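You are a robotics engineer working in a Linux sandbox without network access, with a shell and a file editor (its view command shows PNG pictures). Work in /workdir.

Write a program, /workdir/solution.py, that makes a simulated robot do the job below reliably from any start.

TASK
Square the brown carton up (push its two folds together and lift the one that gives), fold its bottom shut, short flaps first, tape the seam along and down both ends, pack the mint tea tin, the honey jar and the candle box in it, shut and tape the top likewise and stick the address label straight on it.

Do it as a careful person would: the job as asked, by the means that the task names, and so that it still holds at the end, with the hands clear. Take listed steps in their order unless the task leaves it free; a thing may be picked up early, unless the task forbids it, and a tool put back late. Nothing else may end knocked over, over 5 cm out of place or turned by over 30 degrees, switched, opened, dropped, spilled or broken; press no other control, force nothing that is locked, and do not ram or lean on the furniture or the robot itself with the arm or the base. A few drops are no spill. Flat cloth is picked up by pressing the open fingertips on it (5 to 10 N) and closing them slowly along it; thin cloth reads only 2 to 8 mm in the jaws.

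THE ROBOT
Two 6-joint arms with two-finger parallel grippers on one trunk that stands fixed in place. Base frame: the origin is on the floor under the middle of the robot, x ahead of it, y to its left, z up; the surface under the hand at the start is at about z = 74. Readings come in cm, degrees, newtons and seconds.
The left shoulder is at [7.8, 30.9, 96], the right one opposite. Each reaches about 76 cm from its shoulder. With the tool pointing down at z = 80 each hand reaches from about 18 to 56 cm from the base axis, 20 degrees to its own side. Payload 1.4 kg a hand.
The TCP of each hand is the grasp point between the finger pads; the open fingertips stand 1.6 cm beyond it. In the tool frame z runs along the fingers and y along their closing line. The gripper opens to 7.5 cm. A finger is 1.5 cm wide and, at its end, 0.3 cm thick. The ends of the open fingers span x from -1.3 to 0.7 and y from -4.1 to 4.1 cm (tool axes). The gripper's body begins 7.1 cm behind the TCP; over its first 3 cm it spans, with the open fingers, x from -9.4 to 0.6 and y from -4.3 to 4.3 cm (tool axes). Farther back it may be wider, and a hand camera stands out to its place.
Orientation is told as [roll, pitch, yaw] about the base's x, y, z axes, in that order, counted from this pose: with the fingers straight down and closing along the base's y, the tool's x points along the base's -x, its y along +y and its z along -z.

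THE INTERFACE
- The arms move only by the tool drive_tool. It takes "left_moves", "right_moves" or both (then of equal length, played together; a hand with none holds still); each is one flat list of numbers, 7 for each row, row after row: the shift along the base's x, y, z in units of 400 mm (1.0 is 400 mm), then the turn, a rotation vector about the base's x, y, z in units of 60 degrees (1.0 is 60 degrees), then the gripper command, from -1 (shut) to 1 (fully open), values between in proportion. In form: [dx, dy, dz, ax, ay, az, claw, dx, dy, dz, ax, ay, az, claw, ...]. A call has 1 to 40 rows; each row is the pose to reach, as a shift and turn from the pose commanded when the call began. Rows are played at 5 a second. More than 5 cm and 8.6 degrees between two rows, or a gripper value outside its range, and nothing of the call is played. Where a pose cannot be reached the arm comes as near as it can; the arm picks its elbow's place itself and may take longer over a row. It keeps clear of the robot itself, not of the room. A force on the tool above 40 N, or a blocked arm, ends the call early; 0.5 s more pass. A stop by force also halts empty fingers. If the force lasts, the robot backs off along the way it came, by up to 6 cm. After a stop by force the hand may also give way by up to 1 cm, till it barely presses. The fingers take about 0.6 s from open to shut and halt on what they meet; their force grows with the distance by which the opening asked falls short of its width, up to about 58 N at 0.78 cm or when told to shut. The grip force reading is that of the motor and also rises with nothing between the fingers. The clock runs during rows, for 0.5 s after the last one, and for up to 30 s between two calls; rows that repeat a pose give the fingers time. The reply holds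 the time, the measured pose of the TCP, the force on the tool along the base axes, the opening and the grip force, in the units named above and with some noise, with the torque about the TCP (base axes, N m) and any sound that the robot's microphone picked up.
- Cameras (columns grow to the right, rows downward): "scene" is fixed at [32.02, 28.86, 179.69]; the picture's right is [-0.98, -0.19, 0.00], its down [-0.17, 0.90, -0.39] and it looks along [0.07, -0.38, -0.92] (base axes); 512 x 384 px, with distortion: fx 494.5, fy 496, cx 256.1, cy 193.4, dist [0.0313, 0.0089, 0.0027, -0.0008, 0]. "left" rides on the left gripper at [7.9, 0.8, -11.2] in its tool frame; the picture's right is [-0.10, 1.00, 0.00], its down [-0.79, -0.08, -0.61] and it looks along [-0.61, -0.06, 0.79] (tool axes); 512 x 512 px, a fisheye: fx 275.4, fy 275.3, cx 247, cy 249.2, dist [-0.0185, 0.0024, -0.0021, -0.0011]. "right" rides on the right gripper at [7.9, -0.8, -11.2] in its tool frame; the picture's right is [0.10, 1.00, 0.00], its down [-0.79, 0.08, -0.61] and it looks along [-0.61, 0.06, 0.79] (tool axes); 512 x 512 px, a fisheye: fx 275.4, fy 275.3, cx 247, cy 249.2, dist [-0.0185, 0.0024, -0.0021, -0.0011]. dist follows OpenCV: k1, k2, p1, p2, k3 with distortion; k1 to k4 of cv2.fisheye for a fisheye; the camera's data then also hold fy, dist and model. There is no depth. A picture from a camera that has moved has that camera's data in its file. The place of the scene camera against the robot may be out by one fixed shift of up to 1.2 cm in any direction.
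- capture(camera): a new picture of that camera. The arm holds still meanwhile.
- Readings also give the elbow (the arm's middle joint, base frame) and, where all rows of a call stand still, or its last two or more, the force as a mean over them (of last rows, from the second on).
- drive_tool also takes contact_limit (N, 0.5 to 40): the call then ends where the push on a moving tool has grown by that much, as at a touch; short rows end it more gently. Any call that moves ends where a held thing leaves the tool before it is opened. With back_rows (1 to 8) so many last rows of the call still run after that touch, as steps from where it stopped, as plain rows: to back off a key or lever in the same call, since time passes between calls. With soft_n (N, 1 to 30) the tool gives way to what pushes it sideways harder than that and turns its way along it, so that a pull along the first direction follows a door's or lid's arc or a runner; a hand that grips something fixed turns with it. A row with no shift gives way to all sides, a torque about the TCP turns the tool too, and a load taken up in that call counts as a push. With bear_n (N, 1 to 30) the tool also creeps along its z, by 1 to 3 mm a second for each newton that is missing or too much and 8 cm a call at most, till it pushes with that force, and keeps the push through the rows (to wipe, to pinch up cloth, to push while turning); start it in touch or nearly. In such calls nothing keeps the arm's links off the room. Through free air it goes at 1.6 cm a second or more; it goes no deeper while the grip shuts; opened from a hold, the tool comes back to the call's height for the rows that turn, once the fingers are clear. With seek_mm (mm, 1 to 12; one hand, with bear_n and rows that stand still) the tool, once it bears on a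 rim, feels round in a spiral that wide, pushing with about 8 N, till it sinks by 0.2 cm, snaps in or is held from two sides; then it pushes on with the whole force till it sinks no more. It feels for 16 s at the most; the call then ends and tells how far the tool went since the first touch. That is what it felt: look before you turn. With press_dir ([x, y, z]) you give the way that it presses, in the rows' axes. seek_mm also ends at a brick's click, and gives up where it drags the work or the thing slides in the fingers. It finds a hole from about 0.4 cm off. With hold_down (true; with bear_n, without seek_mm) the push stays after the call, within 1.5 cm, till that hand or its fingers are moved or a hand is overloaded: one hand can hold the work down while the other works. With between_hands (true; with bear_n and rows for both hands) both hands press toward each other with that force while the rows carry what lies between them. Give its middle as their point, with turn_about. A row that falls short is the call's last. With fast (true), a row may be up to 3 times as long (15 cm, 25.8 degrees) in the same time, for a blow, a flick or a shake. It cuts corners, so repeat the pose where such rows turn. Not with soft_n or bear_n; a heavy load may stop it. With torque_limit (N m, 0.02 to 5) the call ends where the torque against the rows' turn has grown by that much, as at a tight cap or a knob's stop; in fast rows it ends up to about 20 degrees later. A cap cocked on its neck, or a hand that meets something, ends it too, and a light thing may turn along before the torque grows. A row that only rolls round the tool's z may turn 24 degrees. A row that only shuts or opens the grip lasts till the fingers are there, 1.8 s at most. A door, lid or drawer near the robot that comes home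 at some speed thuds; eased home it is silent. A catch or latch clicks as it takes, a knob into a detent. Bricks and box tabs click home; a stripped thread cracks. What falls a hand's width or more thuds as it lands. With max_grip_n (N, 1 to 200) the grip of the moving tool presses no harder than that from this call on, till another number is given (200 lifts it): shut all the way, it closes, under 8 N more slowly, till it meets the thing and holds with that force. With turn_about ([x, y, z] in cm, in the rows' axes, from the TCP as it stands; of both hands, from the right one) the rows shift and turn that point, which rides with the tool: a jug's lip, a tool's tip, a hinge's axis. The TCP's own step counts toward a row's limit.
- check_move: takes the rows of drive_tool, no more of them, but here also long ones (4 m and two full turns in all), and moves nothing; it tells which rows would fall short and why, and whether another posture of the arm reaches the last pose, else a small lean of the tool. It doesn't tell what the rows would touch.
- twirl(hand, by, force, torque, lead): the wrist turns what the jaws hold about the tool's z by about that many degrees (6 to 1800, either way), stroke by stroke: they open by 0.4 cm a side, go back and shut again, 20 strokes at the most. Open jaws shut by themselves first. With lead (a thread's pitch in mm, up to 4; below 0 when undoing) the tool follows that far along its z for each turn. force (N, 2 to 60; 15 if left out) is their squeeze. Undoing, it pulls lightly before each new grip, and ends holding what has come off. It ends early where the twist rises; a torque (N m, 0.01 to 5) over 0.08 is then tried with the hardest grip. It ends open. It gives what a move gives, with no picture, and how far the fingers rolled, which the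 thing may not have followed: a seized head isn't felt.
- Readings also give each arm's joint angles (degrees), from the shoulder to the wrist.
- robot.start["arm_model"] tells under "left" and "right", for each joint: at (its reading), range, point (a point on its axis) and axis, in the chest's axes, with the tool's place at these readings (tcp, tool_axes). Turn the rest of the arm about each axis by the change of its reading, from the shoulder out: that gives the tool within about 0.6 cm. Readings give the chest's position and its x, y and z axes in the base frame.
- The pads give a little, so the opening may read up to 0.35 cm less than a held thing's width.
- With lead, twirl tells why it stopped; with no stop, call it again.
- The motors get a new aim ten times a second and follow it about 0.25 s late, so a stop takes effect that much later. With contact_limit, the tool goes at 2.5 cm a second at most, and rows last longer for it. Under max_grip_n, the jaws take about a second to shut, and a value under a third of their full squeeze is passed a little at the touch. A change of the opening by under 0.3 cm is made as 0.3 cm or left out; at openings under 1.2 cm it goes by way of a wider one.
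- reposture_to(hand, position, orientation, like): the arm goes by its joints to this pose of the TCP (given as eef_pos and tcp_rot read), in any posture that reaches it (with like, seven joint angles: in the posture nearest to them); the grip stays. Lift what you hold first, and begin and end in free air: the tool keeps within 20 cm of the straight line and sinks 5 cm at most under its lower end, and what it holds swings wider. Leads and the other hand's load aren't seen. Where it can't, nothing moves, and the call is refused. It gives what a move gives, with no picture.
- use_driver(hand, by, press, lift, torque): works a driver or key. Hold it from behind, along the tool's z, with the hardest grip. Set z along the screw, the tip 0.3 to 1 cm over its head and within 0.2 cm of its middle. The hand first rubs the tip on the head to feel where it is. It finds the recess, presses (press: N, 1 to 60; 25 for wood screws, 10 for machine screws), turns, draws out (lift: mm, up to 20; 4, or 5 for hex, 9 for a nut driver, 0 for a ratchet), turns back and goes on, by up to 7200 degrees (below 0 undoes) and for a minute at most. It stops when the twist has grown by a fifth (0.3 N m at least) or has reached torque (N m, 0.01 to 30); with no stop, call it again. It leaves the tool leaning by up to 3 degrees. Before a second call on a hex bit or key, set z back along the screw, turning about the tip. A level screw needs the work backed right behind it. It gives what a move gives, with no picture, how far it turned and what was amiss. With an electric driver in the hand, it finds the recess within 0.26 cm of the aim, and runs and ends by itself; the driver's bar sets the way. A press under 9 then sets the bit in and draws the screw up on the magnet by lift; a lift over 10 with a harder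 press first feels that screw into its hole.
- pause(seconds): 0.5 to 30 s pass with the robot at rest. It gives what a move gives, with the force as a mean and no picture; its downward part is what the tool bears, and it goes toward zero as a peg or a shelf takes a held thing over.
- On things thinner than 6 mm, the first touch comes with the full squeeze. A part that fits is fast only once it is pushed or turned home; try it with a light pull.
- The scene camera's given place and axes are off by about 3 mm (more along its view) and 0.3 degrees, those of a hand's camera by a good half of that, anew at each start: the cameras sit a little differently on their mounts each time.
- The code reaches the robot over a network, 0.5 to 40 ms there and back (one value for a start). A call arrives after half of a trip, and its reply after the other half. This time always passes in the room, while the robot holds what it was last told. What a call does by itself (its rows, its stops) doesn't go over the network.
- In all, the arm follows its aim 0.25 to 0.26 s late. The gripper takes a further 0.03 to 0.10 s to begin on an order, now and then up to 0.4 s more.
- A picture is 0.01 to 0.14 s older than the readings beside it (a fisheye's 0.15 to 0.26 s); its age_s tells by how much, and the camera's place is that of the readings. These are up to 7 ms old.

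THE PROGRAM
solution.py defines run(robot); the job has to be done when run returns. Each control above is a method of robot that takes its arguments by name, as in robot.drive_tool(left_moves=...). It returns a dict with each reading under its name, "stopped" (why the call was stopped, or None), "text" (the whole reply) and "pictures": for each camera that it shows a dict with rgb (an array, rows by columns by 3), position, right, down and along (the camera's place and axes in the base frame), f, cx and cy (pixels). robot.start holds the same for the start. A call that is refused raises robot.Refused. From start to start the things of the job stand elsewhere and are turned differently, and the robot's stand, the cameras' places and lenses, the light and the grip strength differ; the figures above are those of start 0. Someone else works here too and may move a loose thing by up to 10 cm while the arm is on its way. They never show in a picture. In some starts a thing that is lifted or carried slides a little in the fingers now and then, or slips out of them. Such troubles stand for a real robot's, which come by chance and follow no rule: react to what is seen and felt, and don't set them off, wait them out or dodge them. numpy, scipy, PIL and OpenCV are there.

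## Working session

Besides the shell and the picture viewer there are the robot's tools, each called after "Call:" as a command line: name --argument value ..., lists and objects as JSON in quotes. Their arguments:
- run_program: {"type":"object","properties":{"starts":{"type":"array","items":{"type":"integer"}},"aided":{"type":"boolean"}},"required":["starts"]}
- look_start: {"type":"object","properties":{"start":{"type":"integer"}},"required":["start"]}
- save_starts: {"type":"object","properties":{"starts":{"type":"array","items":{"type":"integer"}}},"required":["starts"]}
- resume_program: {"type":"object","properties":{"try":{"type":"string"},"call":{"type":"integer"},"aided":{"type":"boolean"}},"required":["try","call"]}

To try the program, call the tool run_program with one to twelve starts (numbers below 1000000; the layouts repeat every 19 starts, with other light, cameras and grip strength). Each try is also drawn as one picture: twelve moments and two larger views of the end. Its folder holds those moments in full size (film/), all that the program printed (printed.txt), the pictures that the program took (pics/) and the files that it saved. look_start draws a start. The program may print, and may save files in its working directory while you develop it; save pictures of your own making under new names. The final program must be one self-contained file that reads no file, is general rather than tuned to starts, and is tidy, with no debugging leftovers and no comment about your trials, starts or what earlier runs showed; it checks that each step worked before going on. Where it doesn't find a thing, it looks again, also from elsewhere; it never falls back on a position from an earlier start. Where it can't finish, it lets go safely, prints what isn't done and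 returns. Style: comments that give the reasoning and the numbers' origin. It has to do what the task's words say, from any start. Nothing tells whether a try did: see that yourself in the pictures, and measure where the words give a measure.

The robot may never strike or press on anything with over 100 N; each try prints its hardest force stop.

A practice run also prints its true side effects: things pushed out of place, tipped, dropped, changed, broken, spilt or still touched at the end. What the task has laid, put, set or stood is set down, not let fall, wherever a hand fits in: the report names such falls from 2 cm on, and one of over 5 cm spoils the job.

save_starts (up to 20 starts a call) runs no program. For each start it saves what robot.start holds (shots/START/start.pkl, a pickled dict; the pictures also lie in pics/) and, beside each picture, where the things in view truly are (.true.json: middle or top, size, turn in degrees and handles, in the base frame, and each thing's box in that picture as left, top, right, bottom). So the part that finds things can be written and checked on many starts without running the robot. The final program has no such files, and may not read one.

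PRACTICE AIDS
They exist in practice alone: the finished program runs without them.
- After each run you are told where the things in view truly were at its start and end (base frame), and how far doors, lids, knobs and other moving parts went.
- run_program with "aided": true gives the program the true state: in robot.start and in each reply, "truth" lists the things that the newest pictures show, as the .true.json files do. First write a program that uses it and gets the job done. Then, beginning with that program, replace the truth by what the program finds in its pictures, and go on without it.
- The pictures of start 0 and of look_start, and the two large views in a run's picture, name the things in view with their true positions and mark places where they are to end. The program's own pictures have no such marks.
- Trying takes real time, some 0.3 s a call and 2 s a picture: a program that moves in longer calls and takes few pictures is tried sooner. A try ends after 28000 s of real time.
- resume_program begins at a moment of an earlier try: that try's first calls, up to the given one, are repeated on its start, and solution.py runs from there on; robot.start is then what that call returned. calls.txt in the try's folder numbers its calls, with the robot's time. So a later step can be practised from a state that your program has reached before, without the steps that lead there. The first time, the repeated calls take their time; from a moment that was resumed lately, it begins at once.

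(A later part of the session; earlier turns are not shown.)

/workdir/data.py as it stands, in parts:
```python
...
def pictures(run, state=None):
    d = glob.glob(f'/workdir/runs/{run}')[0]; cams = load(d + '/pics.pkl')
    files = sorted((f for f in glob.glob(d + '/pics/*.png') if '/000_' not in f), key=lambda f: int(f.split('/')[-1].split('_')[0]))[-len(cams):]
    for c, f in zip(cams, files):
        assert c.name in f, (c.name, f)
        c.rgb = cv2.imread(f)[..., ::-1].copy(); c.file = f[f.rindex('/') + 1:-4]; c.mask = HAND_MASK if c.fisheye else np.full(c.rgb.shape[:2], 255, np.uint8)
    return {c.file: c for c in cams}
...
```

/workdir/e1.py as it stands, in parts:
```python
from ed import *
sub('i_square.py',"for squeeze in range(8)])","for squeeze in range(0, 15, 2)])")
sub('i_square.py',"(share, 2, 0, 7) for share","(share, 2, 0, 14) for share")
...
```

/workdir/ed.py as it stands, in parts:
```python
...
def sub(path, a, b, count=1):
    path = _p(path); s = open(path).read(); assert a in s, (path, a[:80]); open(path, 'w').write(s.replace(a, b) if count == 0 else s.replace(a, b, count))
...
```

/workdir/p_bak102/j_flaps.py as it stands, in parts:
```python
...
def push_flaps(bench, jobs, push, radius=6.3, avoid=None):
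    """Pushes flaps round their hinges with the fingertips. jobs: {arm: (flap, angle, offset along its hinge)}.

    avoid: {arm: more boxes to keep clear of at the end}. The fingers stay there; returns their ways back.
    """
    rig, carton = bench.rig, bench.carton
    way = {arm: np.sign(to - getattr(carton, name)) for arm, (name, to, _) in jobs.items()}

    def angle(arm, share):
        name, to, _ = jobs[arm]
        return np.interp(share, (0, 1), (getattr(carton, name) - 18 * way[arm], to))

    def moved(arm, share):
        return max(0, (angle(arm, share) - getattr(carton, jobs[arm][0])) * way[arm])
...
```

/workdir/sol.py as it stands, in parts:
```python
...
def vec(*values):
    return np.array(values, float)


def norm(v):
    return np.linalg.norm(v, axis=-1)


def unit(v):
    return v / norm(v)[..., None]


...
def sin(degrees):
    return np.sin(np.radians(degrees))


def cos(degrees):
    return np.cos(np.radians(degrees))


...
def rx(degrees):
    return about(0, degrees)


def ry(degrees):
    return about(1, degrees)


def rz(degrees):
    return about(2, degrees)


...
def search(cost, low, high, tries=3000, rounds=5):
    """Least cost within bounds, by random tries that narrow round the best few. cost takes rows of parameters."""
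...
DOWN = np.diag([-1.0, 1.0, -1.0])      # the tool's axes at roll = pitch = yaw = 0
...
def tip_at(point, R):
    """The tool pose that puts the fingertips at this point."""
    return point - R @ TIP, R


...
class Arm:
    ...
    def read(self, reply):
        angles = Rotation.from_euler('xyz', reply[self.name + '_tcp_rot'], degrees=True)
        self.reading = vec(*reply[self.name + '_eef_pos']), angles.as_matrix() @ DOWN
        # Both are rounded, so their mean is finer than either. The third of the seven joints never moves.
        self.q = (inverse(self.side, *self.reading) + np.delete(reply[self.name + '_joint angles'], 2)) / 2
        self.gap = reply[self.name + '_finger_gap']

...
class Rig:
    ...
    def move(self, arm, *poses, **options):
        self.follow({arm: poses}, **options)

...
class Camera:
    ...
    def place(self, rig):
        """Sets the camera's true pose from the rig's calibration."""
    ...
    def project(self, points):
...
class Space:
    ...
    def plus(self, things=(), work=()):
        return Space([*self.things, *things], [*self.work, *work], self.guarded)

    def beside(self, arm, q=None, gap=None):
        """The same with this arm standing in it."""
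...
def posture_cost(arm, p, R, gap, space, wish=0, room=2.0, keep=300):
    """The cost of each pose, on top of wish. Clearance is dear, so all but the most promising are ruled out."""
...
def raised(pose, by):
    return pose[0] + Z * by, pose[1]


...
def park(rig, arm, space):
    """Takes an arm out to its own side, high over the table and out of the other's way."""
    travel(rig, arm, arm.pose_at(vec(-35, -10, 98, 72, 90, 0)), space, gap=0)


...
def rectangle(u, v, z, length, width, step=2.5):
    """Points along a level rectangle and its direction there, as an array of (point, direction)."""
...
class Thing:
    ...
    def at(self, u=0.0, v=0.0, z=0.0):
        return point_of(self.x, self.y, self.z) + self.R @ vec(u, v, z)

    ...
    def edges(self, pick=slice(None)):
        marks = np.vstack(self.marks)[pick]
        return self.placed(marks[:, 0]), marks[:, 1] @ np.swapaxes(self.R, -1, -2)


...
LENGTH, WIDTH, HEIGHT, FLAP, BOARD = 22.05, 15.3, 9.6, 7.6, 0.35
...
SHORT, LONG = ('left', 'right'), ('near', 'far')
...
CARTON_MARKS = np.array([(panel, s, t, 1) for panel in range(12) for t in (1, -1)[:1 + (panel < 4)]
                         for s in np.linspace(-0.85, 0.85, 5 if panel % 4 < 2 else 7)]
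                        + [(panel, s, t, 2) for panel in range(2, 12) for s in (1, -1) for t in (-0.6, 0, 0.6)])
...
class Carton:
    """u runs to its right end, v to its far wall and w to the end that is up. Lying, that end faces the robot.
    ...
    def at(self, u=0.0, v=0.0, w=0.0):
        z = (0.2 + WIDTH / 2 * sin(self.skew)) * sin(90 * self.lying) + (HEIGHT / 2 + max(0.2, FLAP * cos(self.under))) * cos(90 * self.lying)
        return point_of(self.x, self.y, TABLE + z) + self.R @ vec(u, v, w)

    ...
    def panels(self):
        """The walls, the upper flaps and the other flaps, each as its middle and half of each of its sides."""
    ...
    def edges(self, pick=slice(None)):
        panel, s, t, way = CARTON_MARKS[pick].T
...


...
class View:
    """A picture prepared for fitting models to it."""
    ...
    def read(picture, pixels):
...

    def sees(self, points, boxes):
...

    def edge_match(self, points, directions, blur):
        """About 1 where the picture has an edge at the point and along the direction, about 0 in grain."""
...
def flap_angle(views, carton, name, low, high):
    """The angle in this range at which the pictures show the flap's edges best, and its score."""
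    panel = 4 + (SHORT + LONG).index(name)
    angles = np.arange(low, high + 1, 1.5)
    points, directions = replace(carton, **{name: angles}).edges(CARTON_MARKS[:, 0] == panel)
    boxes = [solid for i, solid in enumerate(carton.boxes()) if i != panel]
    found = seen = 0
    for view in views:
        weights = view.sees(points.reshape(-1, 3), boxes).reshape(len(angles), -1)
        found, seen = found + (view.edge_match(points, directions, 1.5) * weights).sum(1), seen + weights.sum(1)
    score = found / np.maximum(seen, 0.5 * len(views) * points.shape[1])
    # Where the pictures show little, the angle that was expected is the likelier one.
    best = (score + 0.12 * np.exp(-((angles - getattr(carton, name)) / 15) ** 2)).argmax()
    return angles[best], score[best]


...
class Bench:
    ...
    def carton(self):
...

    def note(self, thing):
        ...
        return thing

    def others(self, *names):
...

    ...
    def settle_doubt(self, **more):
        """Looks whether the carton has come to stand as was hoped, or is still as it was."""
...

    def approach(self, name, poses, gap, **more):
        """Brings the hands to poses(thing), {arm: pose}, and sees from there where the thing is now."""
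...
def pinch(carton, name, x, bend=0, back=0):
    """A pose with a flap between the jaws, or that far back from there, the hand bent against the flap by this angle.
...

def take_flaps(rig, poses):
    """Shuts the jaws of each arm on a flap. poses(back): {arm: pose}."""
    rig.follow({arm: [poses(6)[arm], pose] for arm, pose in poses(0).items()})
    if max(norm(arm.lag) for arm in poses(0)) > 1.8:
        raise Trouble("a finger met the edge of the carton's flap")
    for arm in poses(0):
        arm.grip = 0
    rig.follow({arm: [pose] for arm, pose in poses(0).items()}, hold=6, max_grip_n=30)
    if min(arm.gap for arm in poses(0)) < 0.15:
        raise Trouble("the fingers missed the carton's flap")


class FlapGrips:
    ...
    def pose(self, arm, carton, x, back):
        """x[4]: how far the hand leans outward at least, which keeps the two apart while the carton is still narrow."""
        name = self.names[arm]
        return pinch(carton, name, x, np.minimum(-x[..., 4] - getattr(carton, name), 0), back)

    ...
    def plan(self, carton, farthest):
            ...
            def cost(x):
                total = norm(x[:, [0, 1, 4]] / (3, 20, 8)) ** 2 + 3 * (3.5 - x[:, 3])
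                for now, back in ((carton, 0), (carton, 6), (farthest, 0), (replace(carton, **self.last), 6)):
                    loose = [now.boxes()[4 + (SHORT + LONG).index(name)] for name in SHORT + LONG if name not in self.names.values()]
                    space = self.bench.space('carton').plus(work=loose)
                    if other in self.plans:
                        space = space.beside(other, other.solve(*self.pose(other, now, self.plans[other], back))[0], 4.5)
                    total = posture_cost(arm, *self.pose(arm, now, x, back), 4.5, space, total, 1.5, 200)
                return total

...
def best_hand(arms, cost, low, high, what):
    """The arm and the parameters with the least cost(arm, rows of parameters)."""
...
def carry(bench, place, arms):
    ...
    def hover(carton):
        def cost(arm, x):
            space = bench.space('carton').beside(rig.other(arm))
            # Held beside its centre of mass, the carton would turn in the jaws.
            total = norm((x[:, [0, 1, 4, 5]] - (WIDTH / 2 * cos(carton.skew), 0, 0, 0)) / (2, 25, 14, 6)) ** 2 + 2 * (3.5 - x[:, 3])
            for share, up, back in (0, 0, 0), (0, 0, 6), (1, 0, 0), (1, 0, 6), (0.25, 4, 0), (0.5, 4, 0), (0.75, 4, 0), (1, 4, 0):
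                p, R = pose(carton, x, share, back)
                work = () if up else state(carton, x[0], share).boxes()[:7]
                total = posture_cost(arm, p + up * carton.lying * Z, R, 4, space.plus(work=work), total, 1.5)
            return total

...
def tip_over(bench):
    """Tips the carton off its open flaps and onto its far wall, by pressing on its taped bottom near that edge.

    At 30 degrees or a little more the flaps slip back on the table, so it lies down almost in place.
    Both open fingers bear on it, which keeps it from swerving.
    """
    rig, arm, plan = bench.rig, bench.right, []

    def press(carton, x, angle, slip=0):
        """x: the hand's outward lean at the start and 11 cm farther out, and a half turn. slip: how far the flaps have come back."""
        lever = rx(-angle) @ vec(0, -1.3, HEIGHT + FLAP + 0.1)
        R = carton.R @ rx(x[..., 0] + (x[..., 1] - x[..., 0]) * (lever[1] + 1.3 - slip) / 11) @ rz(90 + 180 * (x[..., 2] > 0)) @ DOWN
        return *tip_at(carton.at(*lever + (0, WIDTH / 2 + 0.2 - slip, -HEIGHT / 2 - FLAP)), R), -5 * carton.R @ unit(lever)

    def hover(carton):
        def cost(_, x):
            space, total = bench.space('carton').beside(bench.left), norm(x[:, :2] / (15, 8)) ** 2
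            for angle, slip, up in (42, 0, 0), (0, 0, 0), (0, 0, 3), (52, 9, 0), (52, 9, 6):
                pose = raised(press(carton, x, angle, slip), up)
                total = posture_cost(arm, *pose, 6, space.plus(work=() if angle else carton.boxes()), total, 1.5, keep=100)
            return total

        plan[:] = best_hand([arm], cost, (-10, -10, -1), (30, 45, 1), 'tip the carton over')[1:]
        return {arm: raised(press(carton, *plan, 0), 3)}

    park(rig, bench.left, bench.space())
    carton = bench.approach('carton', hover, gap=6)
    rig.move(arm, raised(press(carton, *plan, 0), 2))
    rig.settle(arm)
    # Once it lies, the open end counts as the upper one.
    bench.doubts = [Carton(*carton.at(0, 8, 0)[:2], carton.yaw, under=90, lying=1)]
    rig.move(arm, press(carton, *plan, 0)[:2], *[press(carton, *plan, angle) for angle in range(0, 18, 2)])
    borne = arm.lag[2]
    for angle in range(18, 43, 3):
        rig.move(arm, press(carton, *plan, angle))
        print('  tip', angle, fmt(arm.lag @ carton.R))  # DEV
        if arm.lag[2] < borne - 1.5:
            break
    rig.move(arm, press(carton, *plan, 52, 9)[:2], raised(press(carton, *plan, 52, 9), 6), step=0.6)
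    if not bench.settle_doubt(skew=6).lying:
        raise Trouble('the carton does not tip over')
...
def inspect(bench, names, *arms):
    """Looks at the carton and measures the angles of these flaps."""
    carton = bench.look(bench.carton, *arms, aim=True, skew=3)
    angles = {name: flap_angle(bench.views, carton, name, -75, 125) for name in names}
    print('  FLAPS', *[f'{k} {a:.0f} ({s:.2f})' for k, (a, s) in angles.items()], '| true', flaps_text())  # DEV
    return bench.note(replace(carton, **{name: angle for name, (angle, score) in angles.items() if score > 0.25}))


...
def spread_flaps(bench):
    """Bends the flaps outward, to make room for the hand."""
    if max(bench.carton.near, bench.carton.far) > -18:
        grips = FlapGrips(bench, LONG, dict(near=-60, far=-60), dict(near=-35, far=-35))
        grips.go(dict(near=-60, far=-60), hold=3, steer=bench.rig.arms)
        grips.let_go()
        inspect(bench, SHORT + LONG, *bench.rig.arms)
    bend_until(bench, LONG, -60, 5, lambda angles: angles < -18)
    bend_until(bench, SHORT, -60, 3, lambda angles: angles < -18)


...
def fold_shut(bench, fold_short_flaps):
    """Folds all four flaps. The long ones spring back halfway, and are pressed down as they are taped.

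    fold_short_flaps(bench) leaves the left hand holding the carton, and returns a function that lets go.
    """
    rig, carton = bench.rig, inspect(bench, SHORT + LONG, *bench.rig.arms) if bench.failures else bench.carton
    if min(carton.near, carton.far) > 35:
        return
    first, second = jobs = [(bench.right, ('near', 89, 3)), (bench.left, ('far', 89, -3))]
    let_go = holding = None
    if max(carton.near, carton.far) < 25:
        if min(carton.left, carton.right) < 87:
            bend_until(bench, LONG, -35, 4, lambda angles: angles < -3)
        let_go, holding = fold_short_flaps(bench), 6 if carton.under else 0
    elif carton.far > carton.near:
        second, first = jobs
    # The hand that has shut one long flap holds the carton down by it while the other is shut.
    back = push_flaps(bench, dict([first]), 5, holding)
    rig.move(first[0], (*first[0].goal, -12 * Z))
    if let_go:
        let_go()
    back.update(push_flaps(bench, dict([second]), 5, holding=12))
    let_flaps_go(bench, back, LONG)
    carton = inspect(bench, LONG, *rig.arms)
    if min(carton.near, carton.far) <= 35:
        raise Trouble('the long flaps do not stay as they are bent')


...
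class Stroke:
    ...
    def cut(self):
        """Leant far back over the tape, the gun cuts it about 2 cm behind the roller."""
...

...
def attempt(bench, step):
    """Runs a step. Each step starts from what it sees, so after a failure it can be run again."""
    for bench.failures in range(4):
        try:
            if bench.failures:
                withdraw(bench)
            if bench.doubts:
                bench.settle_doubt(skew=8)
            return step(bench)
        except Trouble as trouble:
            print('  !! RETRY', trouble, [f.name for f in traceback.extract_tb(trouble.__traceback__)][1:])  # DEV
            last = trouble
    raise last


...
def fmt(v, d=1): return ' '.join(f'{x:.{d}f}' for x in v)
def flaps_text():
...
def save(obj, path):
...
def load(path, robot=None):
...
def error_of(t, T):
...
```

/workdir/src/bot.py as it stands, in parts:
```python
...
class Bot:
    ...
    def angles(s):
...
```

```bash
cd /workdir && cat data.py && sed -n '1,/^def edge_score/p' p/f_see.py && grep -h FLAPS runs/09[4-9]*/out.txt runs/10*/out.txt | wc -l
```

```text
from sol import *
import glob, json
def rundir(n): return f'/workdir/runs/{79 if n < 10 else 80:03d}_start{n}'
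def calib(n): return load(f'/workdir/cal/{n}.pkl')
def show(ims, cols, path='v/a.png', scale=1):
    ims = [np.clip(i, 0, 255).astype(np.uint8) for i in ims]; ims = [np.dstack([i] * 3) if i.ndim == 2 else i for i in ims]
    h, w = max(i.shape[0] for i in ims), max(i.shape[1] for i in ims); rows = -(-len(ims) // cols); out = np.zeros((rows * h, cols * w, 3), np.uint8)
    for k, i in enumerate(ims): out[k // cols * h:k // cols * h + i.shape[0], k % cols * w:k % cols * w + i.shape[1]] = i
    if scale != 1: out = cv2.resize(out, None, fx=scale, fy=scale, interpolation=cv2.INTER_AREA if scale < 1 else cv2.INTER_CUBIC)
    cv2.imwrite(path, out[..., ::-1])
def pictures(run, state=None):
    d = glob.glob(f'/workdir/runs/{run}')[0]; cams = load(d + '/pics.pkl')
    files = sorted((f for f in glob.glob(d + '/pics/*.png') if '/000_' not in f), key=lambda f: int(f.split('/')[-1].split('_')[0]))[-len(cams):]
    for c, f in zip(cams, files):
        assert c.name in f, (c.name, f)
        c.rgb = cv2.imread(f)[..., ::-1].copy(); c.file = f[f.rindex('/') + 1:-4]; c.mask = HAND_MASK if c.fisheye else np.full(c.rgb.shape[:2], 255, np.uint8)
    return {c.file: c for c in cams}
def dots(im, c, pts, col=(0, 255, 0), k=1):
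    for p in c.project(pts): cv2.circle(im, tuple(int(v) for v in (p + 0.5) * k), 2, col, -1)
    return im
# ---------------------------------------------------------------- seeing

def hidden(eye, points, boxes):
    """Whether a box stands between the eye and each point. The boxes count as a little smaller than they are."""
    start = points + unit(eye - points) * 0.3
    blocked = np.zeros(points.shape[:-1], bool)
    for centre, R, half in boxes:
        a, way = (start - centre) @ R, (eye - start) @ R + 1e-9
        reach = np.sign(way) * np.maximum(half - 0.3, 0.02)
        blocked |= np.maximum(((-reach - a) / way).max(-1), 0) < np.minimum(((reach - a) / way).min(-1), 1)
    return blocked


class View:
    """A picture prepared for fitting models to it."""

    def __init__(self, camera, rig):
        self.camera = camera
        self.free = self.free_of_robot(rig)
        rgb = camera.rgb.astype(np.float32)
        # The table, which fills most of the picture, gives the camera's brightness and colour cast.
        light = np.log(cv2.GaussianBlur(rgb, (0, 0), 1) + 12) @ np.float32([[1 / 3, 1, 0], [1 / 3, -1, 1], [1 / 3, 0, -1]])
        table = camera.project(grid(range(28, 58, 2), range(-60, 30, 2), [TABLE]))[None]
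        table = self.read(light, table)[self.read(self.free, table) > 0.9]
        self.tint = light - np.float32(np.median(table[table[:, 1] > 0.15] if len(table) > 30 else light[self.free > 0], 0))
        # Edges as vectors of twice their angle, so that opposite gradients add up and grain cancels out.
        smooth = np.sqrt(cv2.GaussianBlur(rgb, (0, 0), 0.8))
        gx, gy = cv2.Sobel(smooth, -1, 1, 0), cv2.Sobel(smooth, -1, 0, 1)
        energy = (gx * gx + gy * gy).sum(-1)
        scale = self.free / (energy + cv2.GaussianBlur(energy, (0, 0), 2) + 4 * np.median(energy[self.free > 0]))
        self.edges = np.dstack([(gy * gy - gx * gx).sum(-1) * scale, -2 * (gx * gy).sum(-1) * scale])
        self.blurred = {}

    def free_of_robot(self, rig):
        camera = self.camera
        mask = camera.mask.copy()
        boxes = BODY[1:] if camera.name == 'scene' else []
        for arm in rig.arms:
            q, gap = camera.postures[arm.name]
            if arm.name == camera.name:
                # Each finger moves about 22 pixels for each cm that it opens.
                for half, side in ((GRIPPER_OUTLINE[:8], 1), (GRIPPER_OUTLINE[8:], -1)):
                    cv2.fillConvexPoly(mask, cv2.convexHull(np.int32([*half, *(half + (side * 11 * gap, 0))])), 0) if gap > 1 else None
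            else:
                boxes = boxes + link_boxes(arm.side, arm.true(q), gap, arm.shift)
        for centre, R, half in boxes:
            corners = centre + grid(*[(-1, 0, 1)] * 3) * (half + 0.5) @ R.T
            ahead = unit(corners - camera.p) @ camera.R[:, 2] > 0.2
            if ahead.sum() > 2:
                cv2.fillConvexPoly(mask, cv2.convexHull(np.int32(camera.project(corners[ahead]))), 0)
        return np.float32(cv2.erode(mask, np.ones((5, 5)), borderValue=0) > 0)

    @staticmethod
    def read(picture, pixels):
        return cv2.remap(picture, pixels.astype(np.float32), None, cv2.INTER_LINEAR)

    def sees(self, points, boxes):
        return self.read(self.free, self.camera.project(points)[None])[0] * ~hidden(self.camera.p, points, boxes)

    def edge_match(self, points, directions, blur):
        """About 1 where the picture has an edge at the point and along the direction, about 0 in grain."""
        if blur not in self.blurred:
            self.blurred[blur] = cv2.GaussianBlur(self.edges, (0, 0), blur) * (1.3 + 0.5 * blur)
        pixels = self.camera.project(points)
        way = unit(self.camera.project(points + directions * 0.1) - pixels + 1e-6)
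        found = self.read(self.blurred[blur], pixels)
        return found[..., 0] * (way[..., 0] ** 2 - way[..., 1] ** 2) + found[..., 1] * 2 * way[..., 0] * way[..., 1]

    def tint_match(self, points, tints):
        pixels = self.camera.project(points)
        off = (self.read(self.tint, pixels) - tints) / TINT_SPREAD
        free = self.read(self.free, pixels)
        return np.exp(-dot(off, off) / 2) * free, free


def colour_score(views, thing):
    if not thing.spots:
        return 0
    points = thing.placed(np.vstack(list(thing.spots.values())))
    tints = np.vstack([[TINTS[name]] * len(own) for name, own in thing.spots.items()])
    match, seen = sum(np.array(view.tint_match(points, tints)) for view in views)
    return (match / (seen + 1)).mean(-1)


def edge_score(views, model, boxes, blur, samples):
80
```

```bash
cd /workdir && cat > fl_data.py <<'E'
from data import *
import itertools
out = []
for d in sorted(glob.glob('/workdir/runs/09[0-9]_*') + glob.glob('/workdir/runs/1[0-9][0-9]_*')):
    try:
        cams = list(pictures(d.split('/')[-1]).values())
        st = sorted(glob.glob(d + '/state_*.pkl'))
        if not st: st = [re.search(r'RESUME (\S+)', open(d + '/out.txt').read())[1]]
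        rig = load(st[0])[0].rig
    except Exception as e: continue
    for _, g in itertools.groupby(cams, lambda c: id(getattr(c, 'found', None))):
        g = list(g); c = getattr(g[0], 'found', None)
        if c is None or c.name != 'carton' or c.lying or abs(c.skew - 90) > 8: continue
        T = g[-1].truth; fresh = set().union(*[x.fresh for x in g]); end = 'top' if c.under else 'bottom'; ang = {}
        for w, k in (('front', 'brown carton'), ('back', 'back wall'), ('left', 'left wall'), ('right', 'right wall')):
            f = f'{w} {end} flap'
            if f not in fresh: continue
            uv = (vec(*T[f]['centre']) - c.at()) @ c.R
            name = (('left', 'right')[int(uv[0] > 0)] if w in SHORT else ('near', 'far')[int(uv[1] > 0)]); ang[name] = T[f]['now']
        e = error_of(c, T)
        if len(ang) >= 3 and e is not None and norm(e[:2]) < 2: out.append((d.split('/')[-1], g, c, ang, rig))
save(out, 'flaps.pkl'); print(len(out))
import collections
print(collections.Counter((k in SHORT, int(round(a / 20) * 20)) for o in out for k, a in o[3].items()).most_common())
E
python3 fl_data.py; ls -la flaps.pkl
```

```text
76
[((True, 100), 96), ((False, -20), 72), ((True, 0), 56), ((False, 100), 27), ((False, 60), 17), ((False, 0), 17), ((False, 40), 16), ((False, 20), 2), ((False, 80), 1)]
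-rw-r--r-- 1 agent agent 164059168 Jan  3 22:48 flaps.pkl
```

```bash
cd /workdir && ls runs | tr '\n' ' ' | cut -c1-900; cat > fl_test.py <<'E'
from data import *
D = load('flaps.pkl'); bad = [0, 0, 0]; n = 0; errs = []; unk = [0, 0, 0]
for run, g, c, ang, rig in D:
    views = [View(x, rig) for x in g]
    for name, a in ang.items():
        n += 1; res = []
        for k, off in enumerate((0, -35, 35)):
            f, s = flap_angle(views, replace(c, **{**ang, name: a + off}), name, -75, 125); res += [f, s * 100]
            bad[k] += abs(f - a) > 8 and s > 0.25; unk[k] += s <= 0.25
        errs.append(res[0] - a)
        if max(abs(vec(*res[::2]) - a)) > 8 and '-v' in sys.argv: print(run, g[0].file, len(g), name, a, fmt(res, 0))
print(n, 'bad', bad, 'unknown', unk, np.percentile(np.abs(errs), (50, 90, 97)))
E
python3 fl_test.py -v | tail -40
```

```text
002_start18 003_start18 004_start18 004_start37 005_start18 006_start18 007_start18 008_start18 009_start18 010_start18 011_start18 012_start18 013_start18 014_start18 015_start18 016_start18 017_start18 018_start18 019_start18 020_start18 021_start18 022_start18 023_start18 024_start18 025_start18 026_start18 027_start18 028_start18 029_start18 030_start18 031_start18 032_start18 033_start18 034_start18 035_start18 036_start18 037_start18 038_start18 039_start18 040_start18 041_start18 042_start18 043_start18 044_start18 045_start18 046_start18 047_start18 048_start18 049_start18 049_start27 049_start3 050_start18 051_start18 052_start18 053_start18 054_start18 055_start18 056_start18 057_start18 058_start18 059_start18 060_start18 061_start18 062_start18 063_start18 064_start18 065_start18 066_start18 067_start18 068_start18 069_start18 070_start18 071_start18 072_start18 073_start18 0
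102_start2 993_left 3 right -0.6 0 6 -54 13 -56 13
102_start2 1018_left 3 right -0.6 0 12 92 15 92 15
102_start3 541_left 3 left 93.0 87 27 80 28 80 28
102_start4 325_left 3 far -20.4 -21 45 -21 45 4 41
102_start4 579_left 3 left 91.5 80 32 56 23 78 33
102_start6 708_left 2 left 92.0 90 23 64 26 72 27
102_start6 708_left 2 right 93.7 81 22 70 27 70 27
102_start7 707_left 2 left 93.7 86 30 80 30 80 30
102_start9 305_left 3 right -1.2 -2 37 -14 37 -12 38
102_start9 600_left 2 left 94.1 94 22 -36 32 -36 32
104_start2 807_left 3 near 90.4 -10 41 -10 41 -10 41
104_start2 807_left 3 far 90.1 57 33 57 33 57 33
104_start2 807_left 3 left 95.8 84 23 69 24 78 24
104_start2 807_left 3 right 96.3 92 21 81 21 92 21
104_start2 830_left 3 near 90.4 122 38 122 38 122 38
104_start2 830_left 3 far 90.2 26 38 60 36 26 38
104_start2 830_left 3 left 95.0 88 28 3 29 3 29
105_start2 808_left 3 near 90.4 -12 39 -12 39 -12 39
105_start2 808_left 3 far 90.1 57 30 57 30 57 30
105_start2 808_left 3 left 95.8 84 24 70 22 -18 25
106_start2 808_left 3 near 90.4 -10 39 -10 39 -10 39
106_start2 808_left 3 far 90.1 88 20 57 32 57 32
106_start2 808_left 3 left 95.8 84 23 69 21 81 24
106_start2 808_left 3 right 96.3 92 20 81 19 92 20
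108_start2 808_right 2 near 90.4 88 21 39 29 39 29
108_start2 808_right 2 far 90.1 86 27 62 30 62 30
108_start2 808_right 2 left 95.8 78 28 76 27 78 28
108_start2 808_right 2 right 96.3 87 12 54 8 81 13
108_start2 838_left 3 near 90.4 75 34 44 34 44 34
108_start2 838_left 3 far 90.1 56 46 56 46 56 46
108_start2 838_left 3 right 95.9 86 21 62 12 86 21
108_start2 851_right 2 near 90.4 42 42 42 42 42 42
108_start2 851_right 2 far 90.1 60 41 60 41 60 41
108_start2 851_right 2 left 95.3 -15 39 -15 39 -15 39
108_start2 851_right 2 right 95.9 86 15 66 18 70 18
108_start2 936_left 3 near 22.9 20 16 -10 8 51 8
108_start2 936_left 3 right -1.4 0 15 -36 10 0 15
108_start2 957_left 3 right -1.5 0 11 -34 3 30 4
108_start2 982_left 3 right -1.5 -2 7 -36 6 30 5
304 bad [np.int64(29), np.int64(50), np.int64(49)] unknown [np.int64(34), np.int64(28), np.int64(28)] [ 1.6 10.8 36. ]
```

```bash
cd /workdir && cat > fl_test.py <<'E'
from data import *
D = load('flaps.pkl'); angles = np.arange(-75, 126, 1.5); cases = []
for run, g, c, ang, rig in D:
    if max(ang.get('near', 0), ang.get('far', 0)) > 80: continue
    views = [View(x, rig) for x in g]; carton = replace(c, **ang)
    for name, a in ang.items():
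        if name in SHORT and max(ang.get('near', 0), ang.get('far', 0)) > 25: continue
        panel = 4 + (SHORT + LONG).index(name)
        points, directions = replace(carton, **{name: angles}).edges(CARTON_MARKS[:, 0] == panel)
        boxes = [solid for i, solid in enumerate(carton.boxes()) if i != panel]
        W, M, F = [], [], []
        outline = rectangle(0, 0, 0, 2, 2, 0.1)[:, 0, :2]
        pan = np.delete(carton.panels(), panel, 0); lines = pan[:, None, 0] + outline @ pan[:, 1:]
        for view in views:
            W.append(view.sees(points.reshape(-1, 3), boxes).reshape(len(angles), -1)); M.append([view.edge_match(points, directions, b) for b in (1, 1.5, 2.5)])
            m = cv2.polylines(np.ones_like(view.free), np.int32(view.camera.project(lines) + 0.5), True, 0, 5); F.append(view.read(m, view.camera.project(points)))
        cases.append((run, g[0].file, name, a, np.array(W), np.array(M), np.array(F)))
pickle.dump(cases, open('flcases.pkl', 'wb'))
E
python3 fl_test.py; cat > fl2.py <<'E'
import pickle, numpy as np, sys
cases = pickle.load(open('flcases.pkl', 'rb')); angles = np.arange(-75, 126, 1.5); print(len(cases))
def test(label, f, thr=0.25, prior=0.12, v=False):
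    bad = np.zeros(3, int); unk = bad.copy(); errs = []
    for run, file, name, a, W, M, F in cases:
        s = f(W, M, F, name); res = []
        for k, off in enumerate((0, -35, 35)):
            b = (s + prior * np.exp(-((angles - a - off) / 15) ** 2)).argmax(); bad[k] += abs(angles[b] - a) > 8 and s[b] > thr; unk[k] += s[b] <= thr; res += [int(angles[b]), int(100 * s[b])]
        errs.append(res[0] - a)
        if v and (max(abs(np.array(res[::2]) - a)) > 8 or res[1] <= 100 * thr): print(run, file, len(W), name, a, res)
    print(label, 'bad', bad, 'unknown', unk, np.percentile(np.abs(errs), (50, 90, 97)).round(1))
def base(W, M, F, name, b=1, share=0.5): return (W * M[:, b]).sum((0, 2)) / np.maximum(W.sum((0, 2)), share * W.shape[0] * W.shape[2])
if __name__ == '__main__':
    for b in range(3): test(f'base{b}', lambda *x: base(*x, b=b))
    for b in range(3): test(f'masked{b}', lambda W, M, F, n: base(W * F, M, F, n, b, 0.4))
    for b in range(3): test(f'half{b}', lambda W, M, F, n: base(W * (0.3 + 0.7 * F), M, F, n, b, 0.4))
    test('base', base, v=True)
E
python3 fl2.py
```

```text
208
base0 bad [0 6 9] unknown [11  9  9] [1.4 3.6 4.9]
base1 bad [0 6 7] unknown [8 7 7] [1.4 3.7 4.9]
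base2 bad [1 3 8] unknown [8 7 7] [1.5 3.7 5.2]
masked0 bad [0 2 5] unknown [16 16 15] [1.5 4.  5.5]
masked1 bad [1 4 6] unknown [11 11 10] [1.5 3.7 5.1]
masked2 bad [1 4 5] unknown [10 12 10] [1.4 3.5 5.1]
half0 bad [0 2 2] unknown [11 10 11] [1.4 3.7 5.2]
half1 bad [1 3 4] unknown [ 9  9 10] [1.4 3.7 4.6]
half2 bad [1 2 3] unknown [7 7 8] [1.4 3.2 4.8]
102_start0 453_left 2 far -12.3 [-19, 21, 58, 28, 58, 28]
102_start0 567_left 3 far -14.1 [-9, 24, -9, 24, -9, 24]
102_start0 617_left 3 far -14.1 [-7, 25, -6, 26, -6, 26]
102_start18 303_left 3 right -1.1 [0, 37, 15, 38, 15, 38]
102_start18 322_left 3 right -1.1 [0, 35, 87, 40, 87, 40]
102_start2 309_left 3 right -0.5 [0, 37, 82, 39, 82, 39]
102_start2 951_left 3 right 0.9 [1, 19, 1, 19, 1, 19]
102_start2 972_left 3 near 20.6 [18, 23, -9, 14, 18, 23]
102_start2 972_left 3 right 0.7 [3, 11, -34, 12, 18, 9]
102_start3 417_left 2 near -20.0 [-18, 25, -16, 26, -16, 26]
102_start4 325_left 3 far -20.4 [-21, 44, -21, 44, 4, 40]
102_start9 305_left 3 right -1.2 [-1, 36, -13, 37, -12, 37]
108_start2 915_left 3 right 1.0 [1, 17, 1, 17, 1, 17]
108_start2 936_left 3 near 22.9 [19, 15, -10, 8, 51, 7]
108_start2 936_left 3 right -1.4 [0, 15, -36, 9, 0, 15]
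base bad [0 6 7] unknown [8 7 7] [1.4 3.7 4.9]
```

```bash
cd /workdir && python3 - <<'E'
from ed import *
sub('f_see.py','''    found = seen = 0
    for view in views:
        weights = view.sees(points.reshape(-1, 3), boxes).reshape(len(angles), -1)
''','''    others = np.delete(carton.panels(), panel, 0)
    outlines = others[:, None, 0] + rectangle(0, 0, 0, 2, 2, 0.1)[:, 0, :2] @ others[:, 1:]
    found = seen = 0
    for view in views:
        # An edge counts for little where another panel explains it.
        worth = cv2.polylines(np.ones_like(view.free), np.int32(view.camera.project(outlines) + 0.5), True, 0.3, 5)
        weights = view.sees(points.reshape(-1, 3), boxes).reshape(len(angles), -1) * view.read(worth, view.camera.project(points))
''')
sub('f_see.py','view.edge_match(points, directions, 1.5) * weights','view.edge_match(points, directions, 2) * weights')
sub('f_see.py','0.5 * len(views) * points.shape[1]','0.4 * len(views) * points.shape[1]')
sub('i_square.py','''def take_flaps(rig, poses):''','''def cramp(x):
    """The cost of a pinch in which the flap's edge comes near the gripper's body, 7.1 cm behind the pads, or the camera."""
    turn = np.where(x[:, 2] > 0, -x[:, 1], x[:, 1])
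    room = np.minimum(7.1 * cos(turn) - 9.4 * sin(turn), 12.1 * cos(turn) + 8.6 * sin(turn) - 2) - x[:, 3]
    return 30 * np.maximum(1.2 - room, 0) ** 2


def take_flaps(rig, poses):''')
sub('i_square.py','** 2 + 3 * (3.5 - x[:, 3])','** 2 + 3 * (3.5 - x[:, 3]) + cramp(x)')
sub('i_square.py','** 2 + 2 * (3.5 - x[:, 3])','** 2 + 2 * (3.5 - x[:, 3]) + cramp(x)')
sub('i_square.py','np.minimum(-x[..., 4] - getattr(carton, name), 0)','np.clip(-x[..., 4] - getattr(carton, name), -20, 0)')
cut('i_square.py','''    At 30 degrees or a little more''','''    rig.move(arm, raised(press(carton, *plan, 0), 2))''','''    At 30 degrees or a little more the flaps slip back on the table, so it lies down almost in place.
    """
    rig, arm, plan = bench.rig, bench.right, []

    def press(carton, x, angle, slip=0):
        """x: the hand's outward lean at the start and 11 cm farther out, its lean along the edge and a half turn.

        slip: how far the flaps have come back. The hand's narrow side faces the rising bottom.
        """
        lever = rx(-angle) @ vec(0, -2, HEIGHT + FLAP + 0.1)
        lean = x[..., 0] + (x[..., 1] - x[..., 0]) * (lever[1] + 2 - slip) / 11
        R = carton.R @ rx(lean) @ rz(180 * (x[..., 3] > 0)) @ ry(x[..., 2]) @ DOWN
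        return *tip_at(carton.at(*lever + (0, WIDTH / 2 + 0.2 - slip, -HEIGHT / 2 - FLAP)), R), -5 * carton.R @ unit(lever)

    def hover(carton):
        def cost(_, x):
            space, total = bench.space('carton').beside(bench.left), norm(x[:, :3] / (15, 8, 15)) ** 2
            for angle, slip, up in (42, 0, 0), (0, 0, 0), (0, 0, 3), (52, 8, 0), (52, 8, 6):
                pose = raised(press(carton, x, angle, slip), up)
                total = posture_cost(arm, *pose, 0, space.plus(work=() if angle else carton.boxes()), total, 1.5, keep=100)
            return total

        plan[:] = best_hand([arm], cost, (-10, -10, -30, -1), (30, 45, 10, 1), 'tip the carton over')[1:]
        return {arm: raised(press(carton, *plan, 0), 3)}

    park(rig, bench.left, bench.space())
    carton = bench.approach('carton', hover, gap=0)
''')
sub('i_square.py','''    rig.move(arm, press(carton, *plan, 0)[:2], *[press(carton, *plan, angle) for angle in range(0, 18, 2)])
''','''    rig.move(arm, press(carton, *plan, 0)[:2], *[press(carton, *plan, angle) for angle in (0, 0, 0, *range(18))])
''')
sub('i_square.py','52, 9)','52, 8)',0)
sub('j_flaps.py','''    angles = {name: flap_angle(bench.views, carton, name, -75, 125) for name in names}
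    print('  FLAPS', *[f'{k} {a:.0f} ({s:.2f})' for k, (a, s) in angles.items()], '| true', flaps_text())  # DEV
    return bench.note(replace(carton, **{name: angle for name, (angle, score) in angles.items() if score > 0.25}))
''','''    for name in names:
        angle, score = flap_angle(bench.views, carton, name, -75, 125)
        print(f'  FLAPS {name} {angle:.0f} ({score:.2f}) | true', flaps_text())  # DEV
        if score > 0.22 and (name in LONG or min(carton.near, carton.far) < 25):
            carton = replace(carton, **{name: angle})
    return bench.note(carton)
''')
sub('j_flaps.py','inspect(bench, SHORT + LONG, *bench.rig.arms)\n    bend_until','inspect(bench, LONG + SHORT, *bench.rig.arms)\n    bend_until')
sub('j_flaps.py','rig, carton = bench.rig, inspect(bench, SHORT + LONG, *bench.rig.arms) if bench.failures else bench.carton','rig, carton = bench.rig, bench.carton')
sub('n_run.py','''                bench.settle_doubt(skew=8)
''','''                bench.settle_doubt(skew=8)
            if bench.failures and not bench.carton.lying and bench.carton.skew > 80:
                inspect(bench, LONG + SHORT if bench.carton.near != 90 else (), *bench.rig.arms)
''')
E
cat p/h_gun.py p/l_pack.py p/m_label.py; python3 - <<'E'
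import sys; sys.path.insert(0,'/workdir')
from sol import *
# sign check for cramp: height of the palm corner above the TCP
c=Carton(0,0,0)
for x in (vec(0,30,-1,3),vec(0,30,1,3)):
    p,R=pinch(c,'near',x); print(x,(R@vec(-9.4,0,-7.1))[2],(R@vec(8.6,0,-12.1))[2])
print((ry(-20)@DOWN@vec(-9.4,0,-7.1))[2])
E
```

```text
# ---------------------------------------------------------------- carrying things

def in_hand(filling, g, G):
    """A thing's balls in the frame of a tool that has this pose in the thing's."""
    return np.c_[(filling[:, :3] - g) @ G, filling[:, 3]]


def pick_up(bench, arm, name, grip, gaps, squeeze, filling, load):
    """Lifts a thing. grip(thing): the tool's pose in its frame. gaps: of the open jaws and with the thing between them.

    filling: balls that fill it. load: its weight and its centre of mass. Both are in its frame.
    """
    rig, plan = bench.rig, []

    def hover(thing):
        plan[:] = g, G = grip(thing)
        return {arm: (thing.at(*g) + 7.5 * Z, thing.R @ G)}

    thing = bench.approach(name, hover, gap=gaps[0])
    g, G = plan
    rig.move(arm, (thing.at(*g) + 3 * Z, thing.R @ G), step=1.5)
    rig.settle(arm)
    rig.shift(arm, -3 * Z, step=0.8, hold=1)
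    rig.jaws(arm, 0, max_grip_n=squeeze)
    if abs(arm.gap - gaps[1]) > 0.4:
        raise Trouble(f'the fingers missed the {name}')
    arm.cargo = bench.things.pop(name), g, G
    arm.held, arm.load = in_hand(filling, g, G), (load[0], (load[1] - g) @ G)
    rig.shift(arm, 6 * Z, step=1.5)


def set_down(bench, arm, place=None):
    """Sets what the hand carries on the table: at this place, or where it came from."""
    rig, (thing, g, G) = bench.rig, arm.cargo
    place = place or thing
    travel(rig, arm, (place.at(*g) + 4 * Z, place.R @ G), bench.space())
    rig.settle(arm)
    rig.shift(arm, -4 * Z, step=0.8, hold=1)
    arm.let_go()
    bench.note(place)
    rig.jaws(arm, max(6, arm.gap + 1.5))
    rig.shift(arm, 8 * Z, step=2, hold=2)
    return bench.look(place, arm)


def withdraw(bench):
    """Ends whatever the hands were at: they put back what they carry, let go of the carton and go to their sides."""
    rig = bench.rig
    for arm in rig.arms:
        arm.trim = np.zeros(6)
        if arm.cargo and arm.gap < 1:
            # It has slipped out, and will be looked for under the hand.
            (thing, g, G), (p, R) = arm.cargo, arm.pose
            x, y, _ = p - R @ G.T @ g
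            bench.note(replace(thing, x=x, y=y, yaw=thing.yaw + rotvec(R @ G.T @ thing.R.T)[2]))
            arm.let_go()
        elif not arm.cargo and arm.grip == 0 and arm.gap > 0.15:
            rig.jaws(arm, max(3.5, arm.gap + 1.5))
    for arm in rig.arms * 2:
        with suppress(Stopped):       # if one arm is in the other's way, that one gets free at its second turn
            back_off(rig, arm, bench.space(), 4)
    for arm in sorted(rig.arms, key=lambda arm: bool(arm.cargo)):
        if arm.cargo:
            set_down(bench, arm)
        park(rig, arm, bench.space().plus(boxes_of(bench.doubts)))


# ---------------------------------------------------------------- the tape gun

# In the gun's frame: where its handle is gripped, its roller, and its centre of mass (from the torque that it causes).
HANDLE, ROLLER, GUN_MASS, GUN_WEIGHT = vec(-5.5, -1.7, 2.5), vec(14, -4.9, 2.9), vec(3, 0.3, 2.6), 4.2
HANDLE_WIDTH = 2.17
GUN_BALLS = np.vstack([balls(ring(3.65, 1.05, 2.9, 2.8, 8)[:, 0], 2.7), balls(grid([-14, -11, -8], [-1.65], [2.9]), 1.6),
                       balls(grid([10], [-2], [1.6, 4.2]), 1.5), balls(grid([14], [-4.9], [1.4, 4.4]), 1.2)])
# Only with the hand's camera toward the roller does the wrist have the range for a whole seam. As the gun lies at first,
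# the wrist cannot turn that far, so it is first laid aside at another angle with the plain grip.
# The work grips go by the angle of the flaps underneath: once they are shut, the carton is lower and the hand has to lean more.
# It then grips nearer to the handle's end, which its body would meet.
PLAIN_GRIP = HANDLE, ry(-18) @ DOWN
WORK_GRIPS = {0: (HANDLE, ry(-20) @ rz(180) @ DOWN), 90: (HANDLE + (-2, 0, 0.6), ry(-32) @ rz(180) @ DOWN)}


def take_gun(bench, grip):
    pick_up(bench, bench.right, GUN.name, lambda _: grip, (6, HANDLE_WIDTH), 200, GUN_BALLS, (GUN_WEIGHT, GUN_MASS))


def lay_gun_aside(bench, flat):
    """Lays the gun out of the way of the flat carton's next place, and so that it can be taken up for work."""
    arm, gun = bench.right, bench.things[GUN.name]
    room = np.vstack([GUN_BALLS + (0, 0, 0, 2), GUN_BALLS * (1, 1, 0, 0)])

    def awkward(places):
        guns = replace(gun, x=places[:, 0], y=places[:, 1], yaw=places[:, 2])
        margins = [arm.solve(guns.at(*g) + up * Z, guns.R @ G)[1] for g, G in (PLAIN_GRIP, *WORK_GRIPS.values()) for up in (0, 8)]
        near = box_distance(guns.placed(GUN_BALLS[:, :3]), flat.boxes()[:4]) - GUN_BALLS[:, 3]
        return 3 * strain(np.min(margins, 0)) + 2 * np.maximum(8 - near.min(1), 0) ** 2

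    place = bench.best_place(gun, (gun.x, min(gun.y, -58), gun.yaw + 15), (5, 5, 20), room, awkward)
    take_gun(bench, PLAIN_GRIP)
    set_down(bench, arm, place)
# ---------------------------------------------------------------- packing

GOODS = (TIN, JAR, CANDLES)
TRAY_FLOOR, CARTON_FLOOR = 0.6, 0.75      # above the table
# For each good: its size, the turn after which it looks the same, and the ranges of u and v for its middle in the carton.
# The right end stays free, so that the flap there can be bent in far enough to stay down.
PACKING = {TIN.name: ((5, 5, 6.8), 90, (-7.6, -7), (2.8, 4)), JAR.name: ((5, 5, 6.4), 1, (-7.5, -5.5), (-4, -2.8)),
           CANDLES.name: ((9, 4.6, 5), 180, (-0.3, 1.8), (-4, 4))}


def plan_packing(bench, arm, good):
    """The grip, in the good's frame, and the tool's pose and the good's place as it is set down in the carton."""
    size, period, u_range, v_range = PACKING[good.name]
    size, carton = vec(*size), bench.carton
    gap, space = size[1] + 1, bench.space(good.name).beside(bench.rig.other(arm))
    shell = grid([-1, 0, 1], [-1, 0, 1], [0.3, 0.65, 1]) * size * (0.5, 0.5, 1) * ((0.8, 0.8, 1) if period == 1 else 1)

    def poses(x):
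        """x: the grip's turn, lean, depth and offset; the good's turn in the carton, its two tilts and its place."""
        turn, lean, depth, offset, final, tilt_u, tilt_v, u, v = x.T
        G = rz(np.round(turn / period) * period) @ ry(lean) @ DOWN
        g = point_of(offset, 0, size[2] - depth) - G @ TIP
        final = np.round(final / min(period, 90)) * min(period, 90)
        R = carton.R @ rx(tilt_u) @ ry(tilt_v) @ rz(final)
        foot = carton.at() + point_of(u, v, 0) @ carton.R.T
        foot[:, 2] = TABLE + CARTON_FLOOR - (grid([-1, 1], [-1, 1], [0]) * size / 2 @ R.transpose(0, 2, 1))[..., 2].min(1)
        return (g, G), (foot, R), final

    def cost(x):
        (g, G), (foot, R), _ = poses(x)
        points = foot[:, None] + shell @ R.transpose(0, 2, 1)
        total = (x[:, 1] / 50) ** 2 + 2 * (2.2 - x[:, 2]) + (x[:, 3] / 2) ** 2 + (x[:, 5] ** 2 + x[:, 6] ** 2) / 100
        total += 9 * np.maximum(((points - carton.at()) @ carton.R[:, 0]).max(1) - 4, 0) ** 2
        take, leave = (good.at(0, 0, TRAY_FLOOR) + g @ good.R.T, good.R @ G), (foot + apply(R, g), R @ G)
        total += sum(strain(arm.solve(*pose)[1]) for pose in (take, raised(take, 7), leave, raised(leave, 4))) / 2
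        best = np.argsort(total)[:300]
        total[best] += 9 * np.maximum(1.2 - box_distance(points[best], space.things).min(1), 0) ** 2 - 999
        for pose, wider in (leave, 0), (raised(leave, 3), 0), (take, 1), (raised(take, 7.5), 1):
            total = posture_cost(arm, *pose, gap + wider, space, total, room=1.5, keep=200)
        return total + 999

    slack = (size[0] - 5) / 2
    x, least = search(cost, (-180, -45, 1.3, -slack, -180, -15, -15, u_range[0], v_range[0]),
                      (180, 45, 2.2, slack, 180, 15, 15, u_range[1], v_range[1]), 8000, 6)
    cost(x[None]); print('  pack', good.name, arm.name, x, '%.0f' % least)  # DEV
    if least > 100:
        raise Trouble(f'the {arm.name} hand cannot set the {good.name} into the carton')
    (g, G), (foot, R), final = poses(x[None])
    place = replace(good, x=foot[0, 0], y=foot[0, 1], yaw=carton.yaw + final[0], z=TABLE + CARTON_FLOOR - TRAY_FLOOR)
    return (g[0] + TRAY_FLOOR * Z, G[0]), (foot[0] + R[0] @ g[0], R[0] @ G[0]), place


def way_out(bench, arm, pose, up, gap, name):
    """Poses from a set-down to above the flaps. The higher the hand is, the more it may swing. up: of the good, in the tool frame."""
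    stages, space = [], bench.space(name).beside(bench.rig.other(arm))
    for height in range(3, 19, 3):
        swing = RANDOM.random((400, 1)) * ((height - 3) / 15) ** 0.7
        rotations = turned(RANDOM.normal(0, 30, (400, 3)) * swing) @ pose[1]
        positions = pose[0] + Z * height + RANDOM.normal(0, (4, 4, 0), (400, 3)) * swing
        stages.append((positions, rotations, 10 * (1 - (rotations @ up)[:, 2]), space))
    return thread(arm, stages, gap, 6, 200)[0]


def pack(bench, name):
    rig, arm = bench.rig, bench.left
    size = vec(*PACKING[name][0])
    gap, plan = size[1] + 1, []

    def grip(good):
        plan[:] = plan_packing(bench, arm, good)
        return plan[0]

    filling = grid([-1, 1], [-1, 1], [0, 0.5, 1]) * (size - 2) * (0.5, 0.5, 1) + (1 + TRAY_FLOOR) * Z
    pick_up(bench, arm, name, grip, (gap + 1, size[1] - 0.05), 20, balls(filling, 1.15), (2, filling.mean(0)))
    (_, G), leave, place = plan
    way = way_out(bench, arm, leave, G[2], gap, name)
    travel(rig, arm, way[-1], bench.space(name), upright=G[2])
    rig.settle(arm)
    rig.move(arm, *way[::-1], step=1.2)
    rig.settle(arm)
    rig.move(arm, leave, step=0.5, hold=2)
    arm.let_go()
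    bench.note(place)
    rig.jaws(arm, gap)
    rig.move(arm, *way, step=1.5, hold=2)
    bench.look(place, arm, least=0.2)
# ---------------------------------------------------------------- the label

LABEL_LENGTH, LABEL_HEIGHT = 11.4, 7.5


def label_pose(point, yaw, pitch, x):
    """The fingertips at this point, one above and one under a label that runs along yaw. x: turn in its plane, and a half turn."""
    return tip_at(point, rz(yaw) @ ry(pitch) @ rz(x[..., 0]) @ rx(180 * (x[..., 1] > 0)) @ frame(X, Y))


def stick_label(bench):
    """Peels the label off by its free end, rolls it onto the top from the far end on, and presses it down."""
    rig, carton, plan = bench.rig, bench.carton, []
    top, reach = HEIGHT / 2 + BOARD, LABEL_LENGTH - 1.4

    def laying(yaw, angle, x):
        """The label hangs about 12 degrees below the fingers' line. It lies on the near flap, as the leaflet shows it."""
        end = carton.at(0, -2.8, top) + rz(yaw) @ X * LABEL_LENGTH / 2
        return label_pose(end + rz(yaw) @ ry(angle) @ X * -reach, yaw, 36, x)

    def taking(label, x, back=0, up=0):
        return label_pose(label.at(1.2 - LABEL_LENGTH / 2 - back, 0, LABEL_HEIGHT + up), label.yaw, x[..., 2], x)

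    def hover(label):
        options = []
        for arm, yaw in ((bench.left, carton.yaw), (bench.right, carton.yaw + 180)):
            space = bench.space(LABEL.name, 'carton').plus(work=label.boxes() + carton.boxes()).beside(rig.other(arm))

            def cost(x):
                total = (x[:, 0] / 25) ** 2 + ((x[:, 2] - 12) / 8) ** 2 + 3 * (arm is bench.right)
                for pose in (taking(label, x), taking(label, x, 4), taking(label, x, 10, 6), laying(yaw, 48, x), laying(yaw, 9, x)):
                    total = posture_cost(arm, *pose, 1.5, space, total, room=1, keep=100)
                return total

            x, least = search(cost, (-45, -1, 8), (45, 1, 32), 400, 2)
            cost(x[None]); print('  label', arm.name, x, '%.0f' % least)  # DEV
            options.append((least, arm, yaw, x))
        plan[:] = least, arm, yaw, x = min(options, key=lambda option: option[0])
        if least > 100:
            raise Trouble('no hand can bring the label to the carton')
        return {arm: taking(label, x, 4)}

    label = bench.approach(LABEL.name, hover, gap=2.2)
    _, arm, yaw, x = plan
    rig.move(arm, taking(label, x, 3.5))
    rig.settle(arm)
    rig.move(arm, taking(label, x), step=0.6, steer=[arm])
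    rig.jaws(arm, 0, max_grip_n=15)
    rig.move(arm, taking(label, x, 3, 1.5), taking(label, x, 10, 6))
    # The label's far end, hanging down.
    p, R = laying(yaw, 48, x)
    arm.held = balls((carton.at(0, -2.8, top) + grid([LABEL_LENGTH / 2], [-3, 3], [0]) @ rz(-yaw) - p) @ R, 1)
    travel(rig, arm, raised((p, R), 4), bench.space())
    rig.settle(arm)
    rig.move(arm, *[laying(yaw, angle, x) for angle in np.linspace(48, 4.5, 12)], step=0.7)
    arm.let_go()
    rig.jaws(arm, 1.2)
    for back, up in ((1.5, 0.3), (2.5, 0.5), (3, 4)):
        rig.shift(arm, rz(yaw) @ vec(-back, 0, up))
    # The open fingers press on both its halves at once.
    across = carton.R @ np.array([ry(lean) @ rz(flip) @ DOWN for lean, flip in grid(range(-50, 51, 5), (0, 180))])
    space = bench.space('carton').plus(work=carton.boxes())
    spots = np.linspace(4.4, -4.4, 5) * (1 if yaw == carton.yaw else -1)
    pose = plan_tips(rig, {arm: lambda u: carton.at(u, -2.8, top)}, spots[::4], lambda *_: space, {arm: lambda _: across}, 3.5)[arm]
    travel(rig, arm, raised(pose(spots[0]), 3), bench.space(), gap=3.5)
    for u in spots:
        rig.move(arm, raised(pose(u), 1.5), pose(u), *[(*pose(u), -Z * push) for push in (5, 10, 10, 10, 10, 3)], raised(pose(u), 1.5))
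    rig.shift(arm, 4 * Z)
[ 0. 30. -1.  3.] 1.4487803668695152 14.778907385791706
[ 0. 30.  1.  3.] 10.848780366869514 6.178907385791709
9.886806954841235
```

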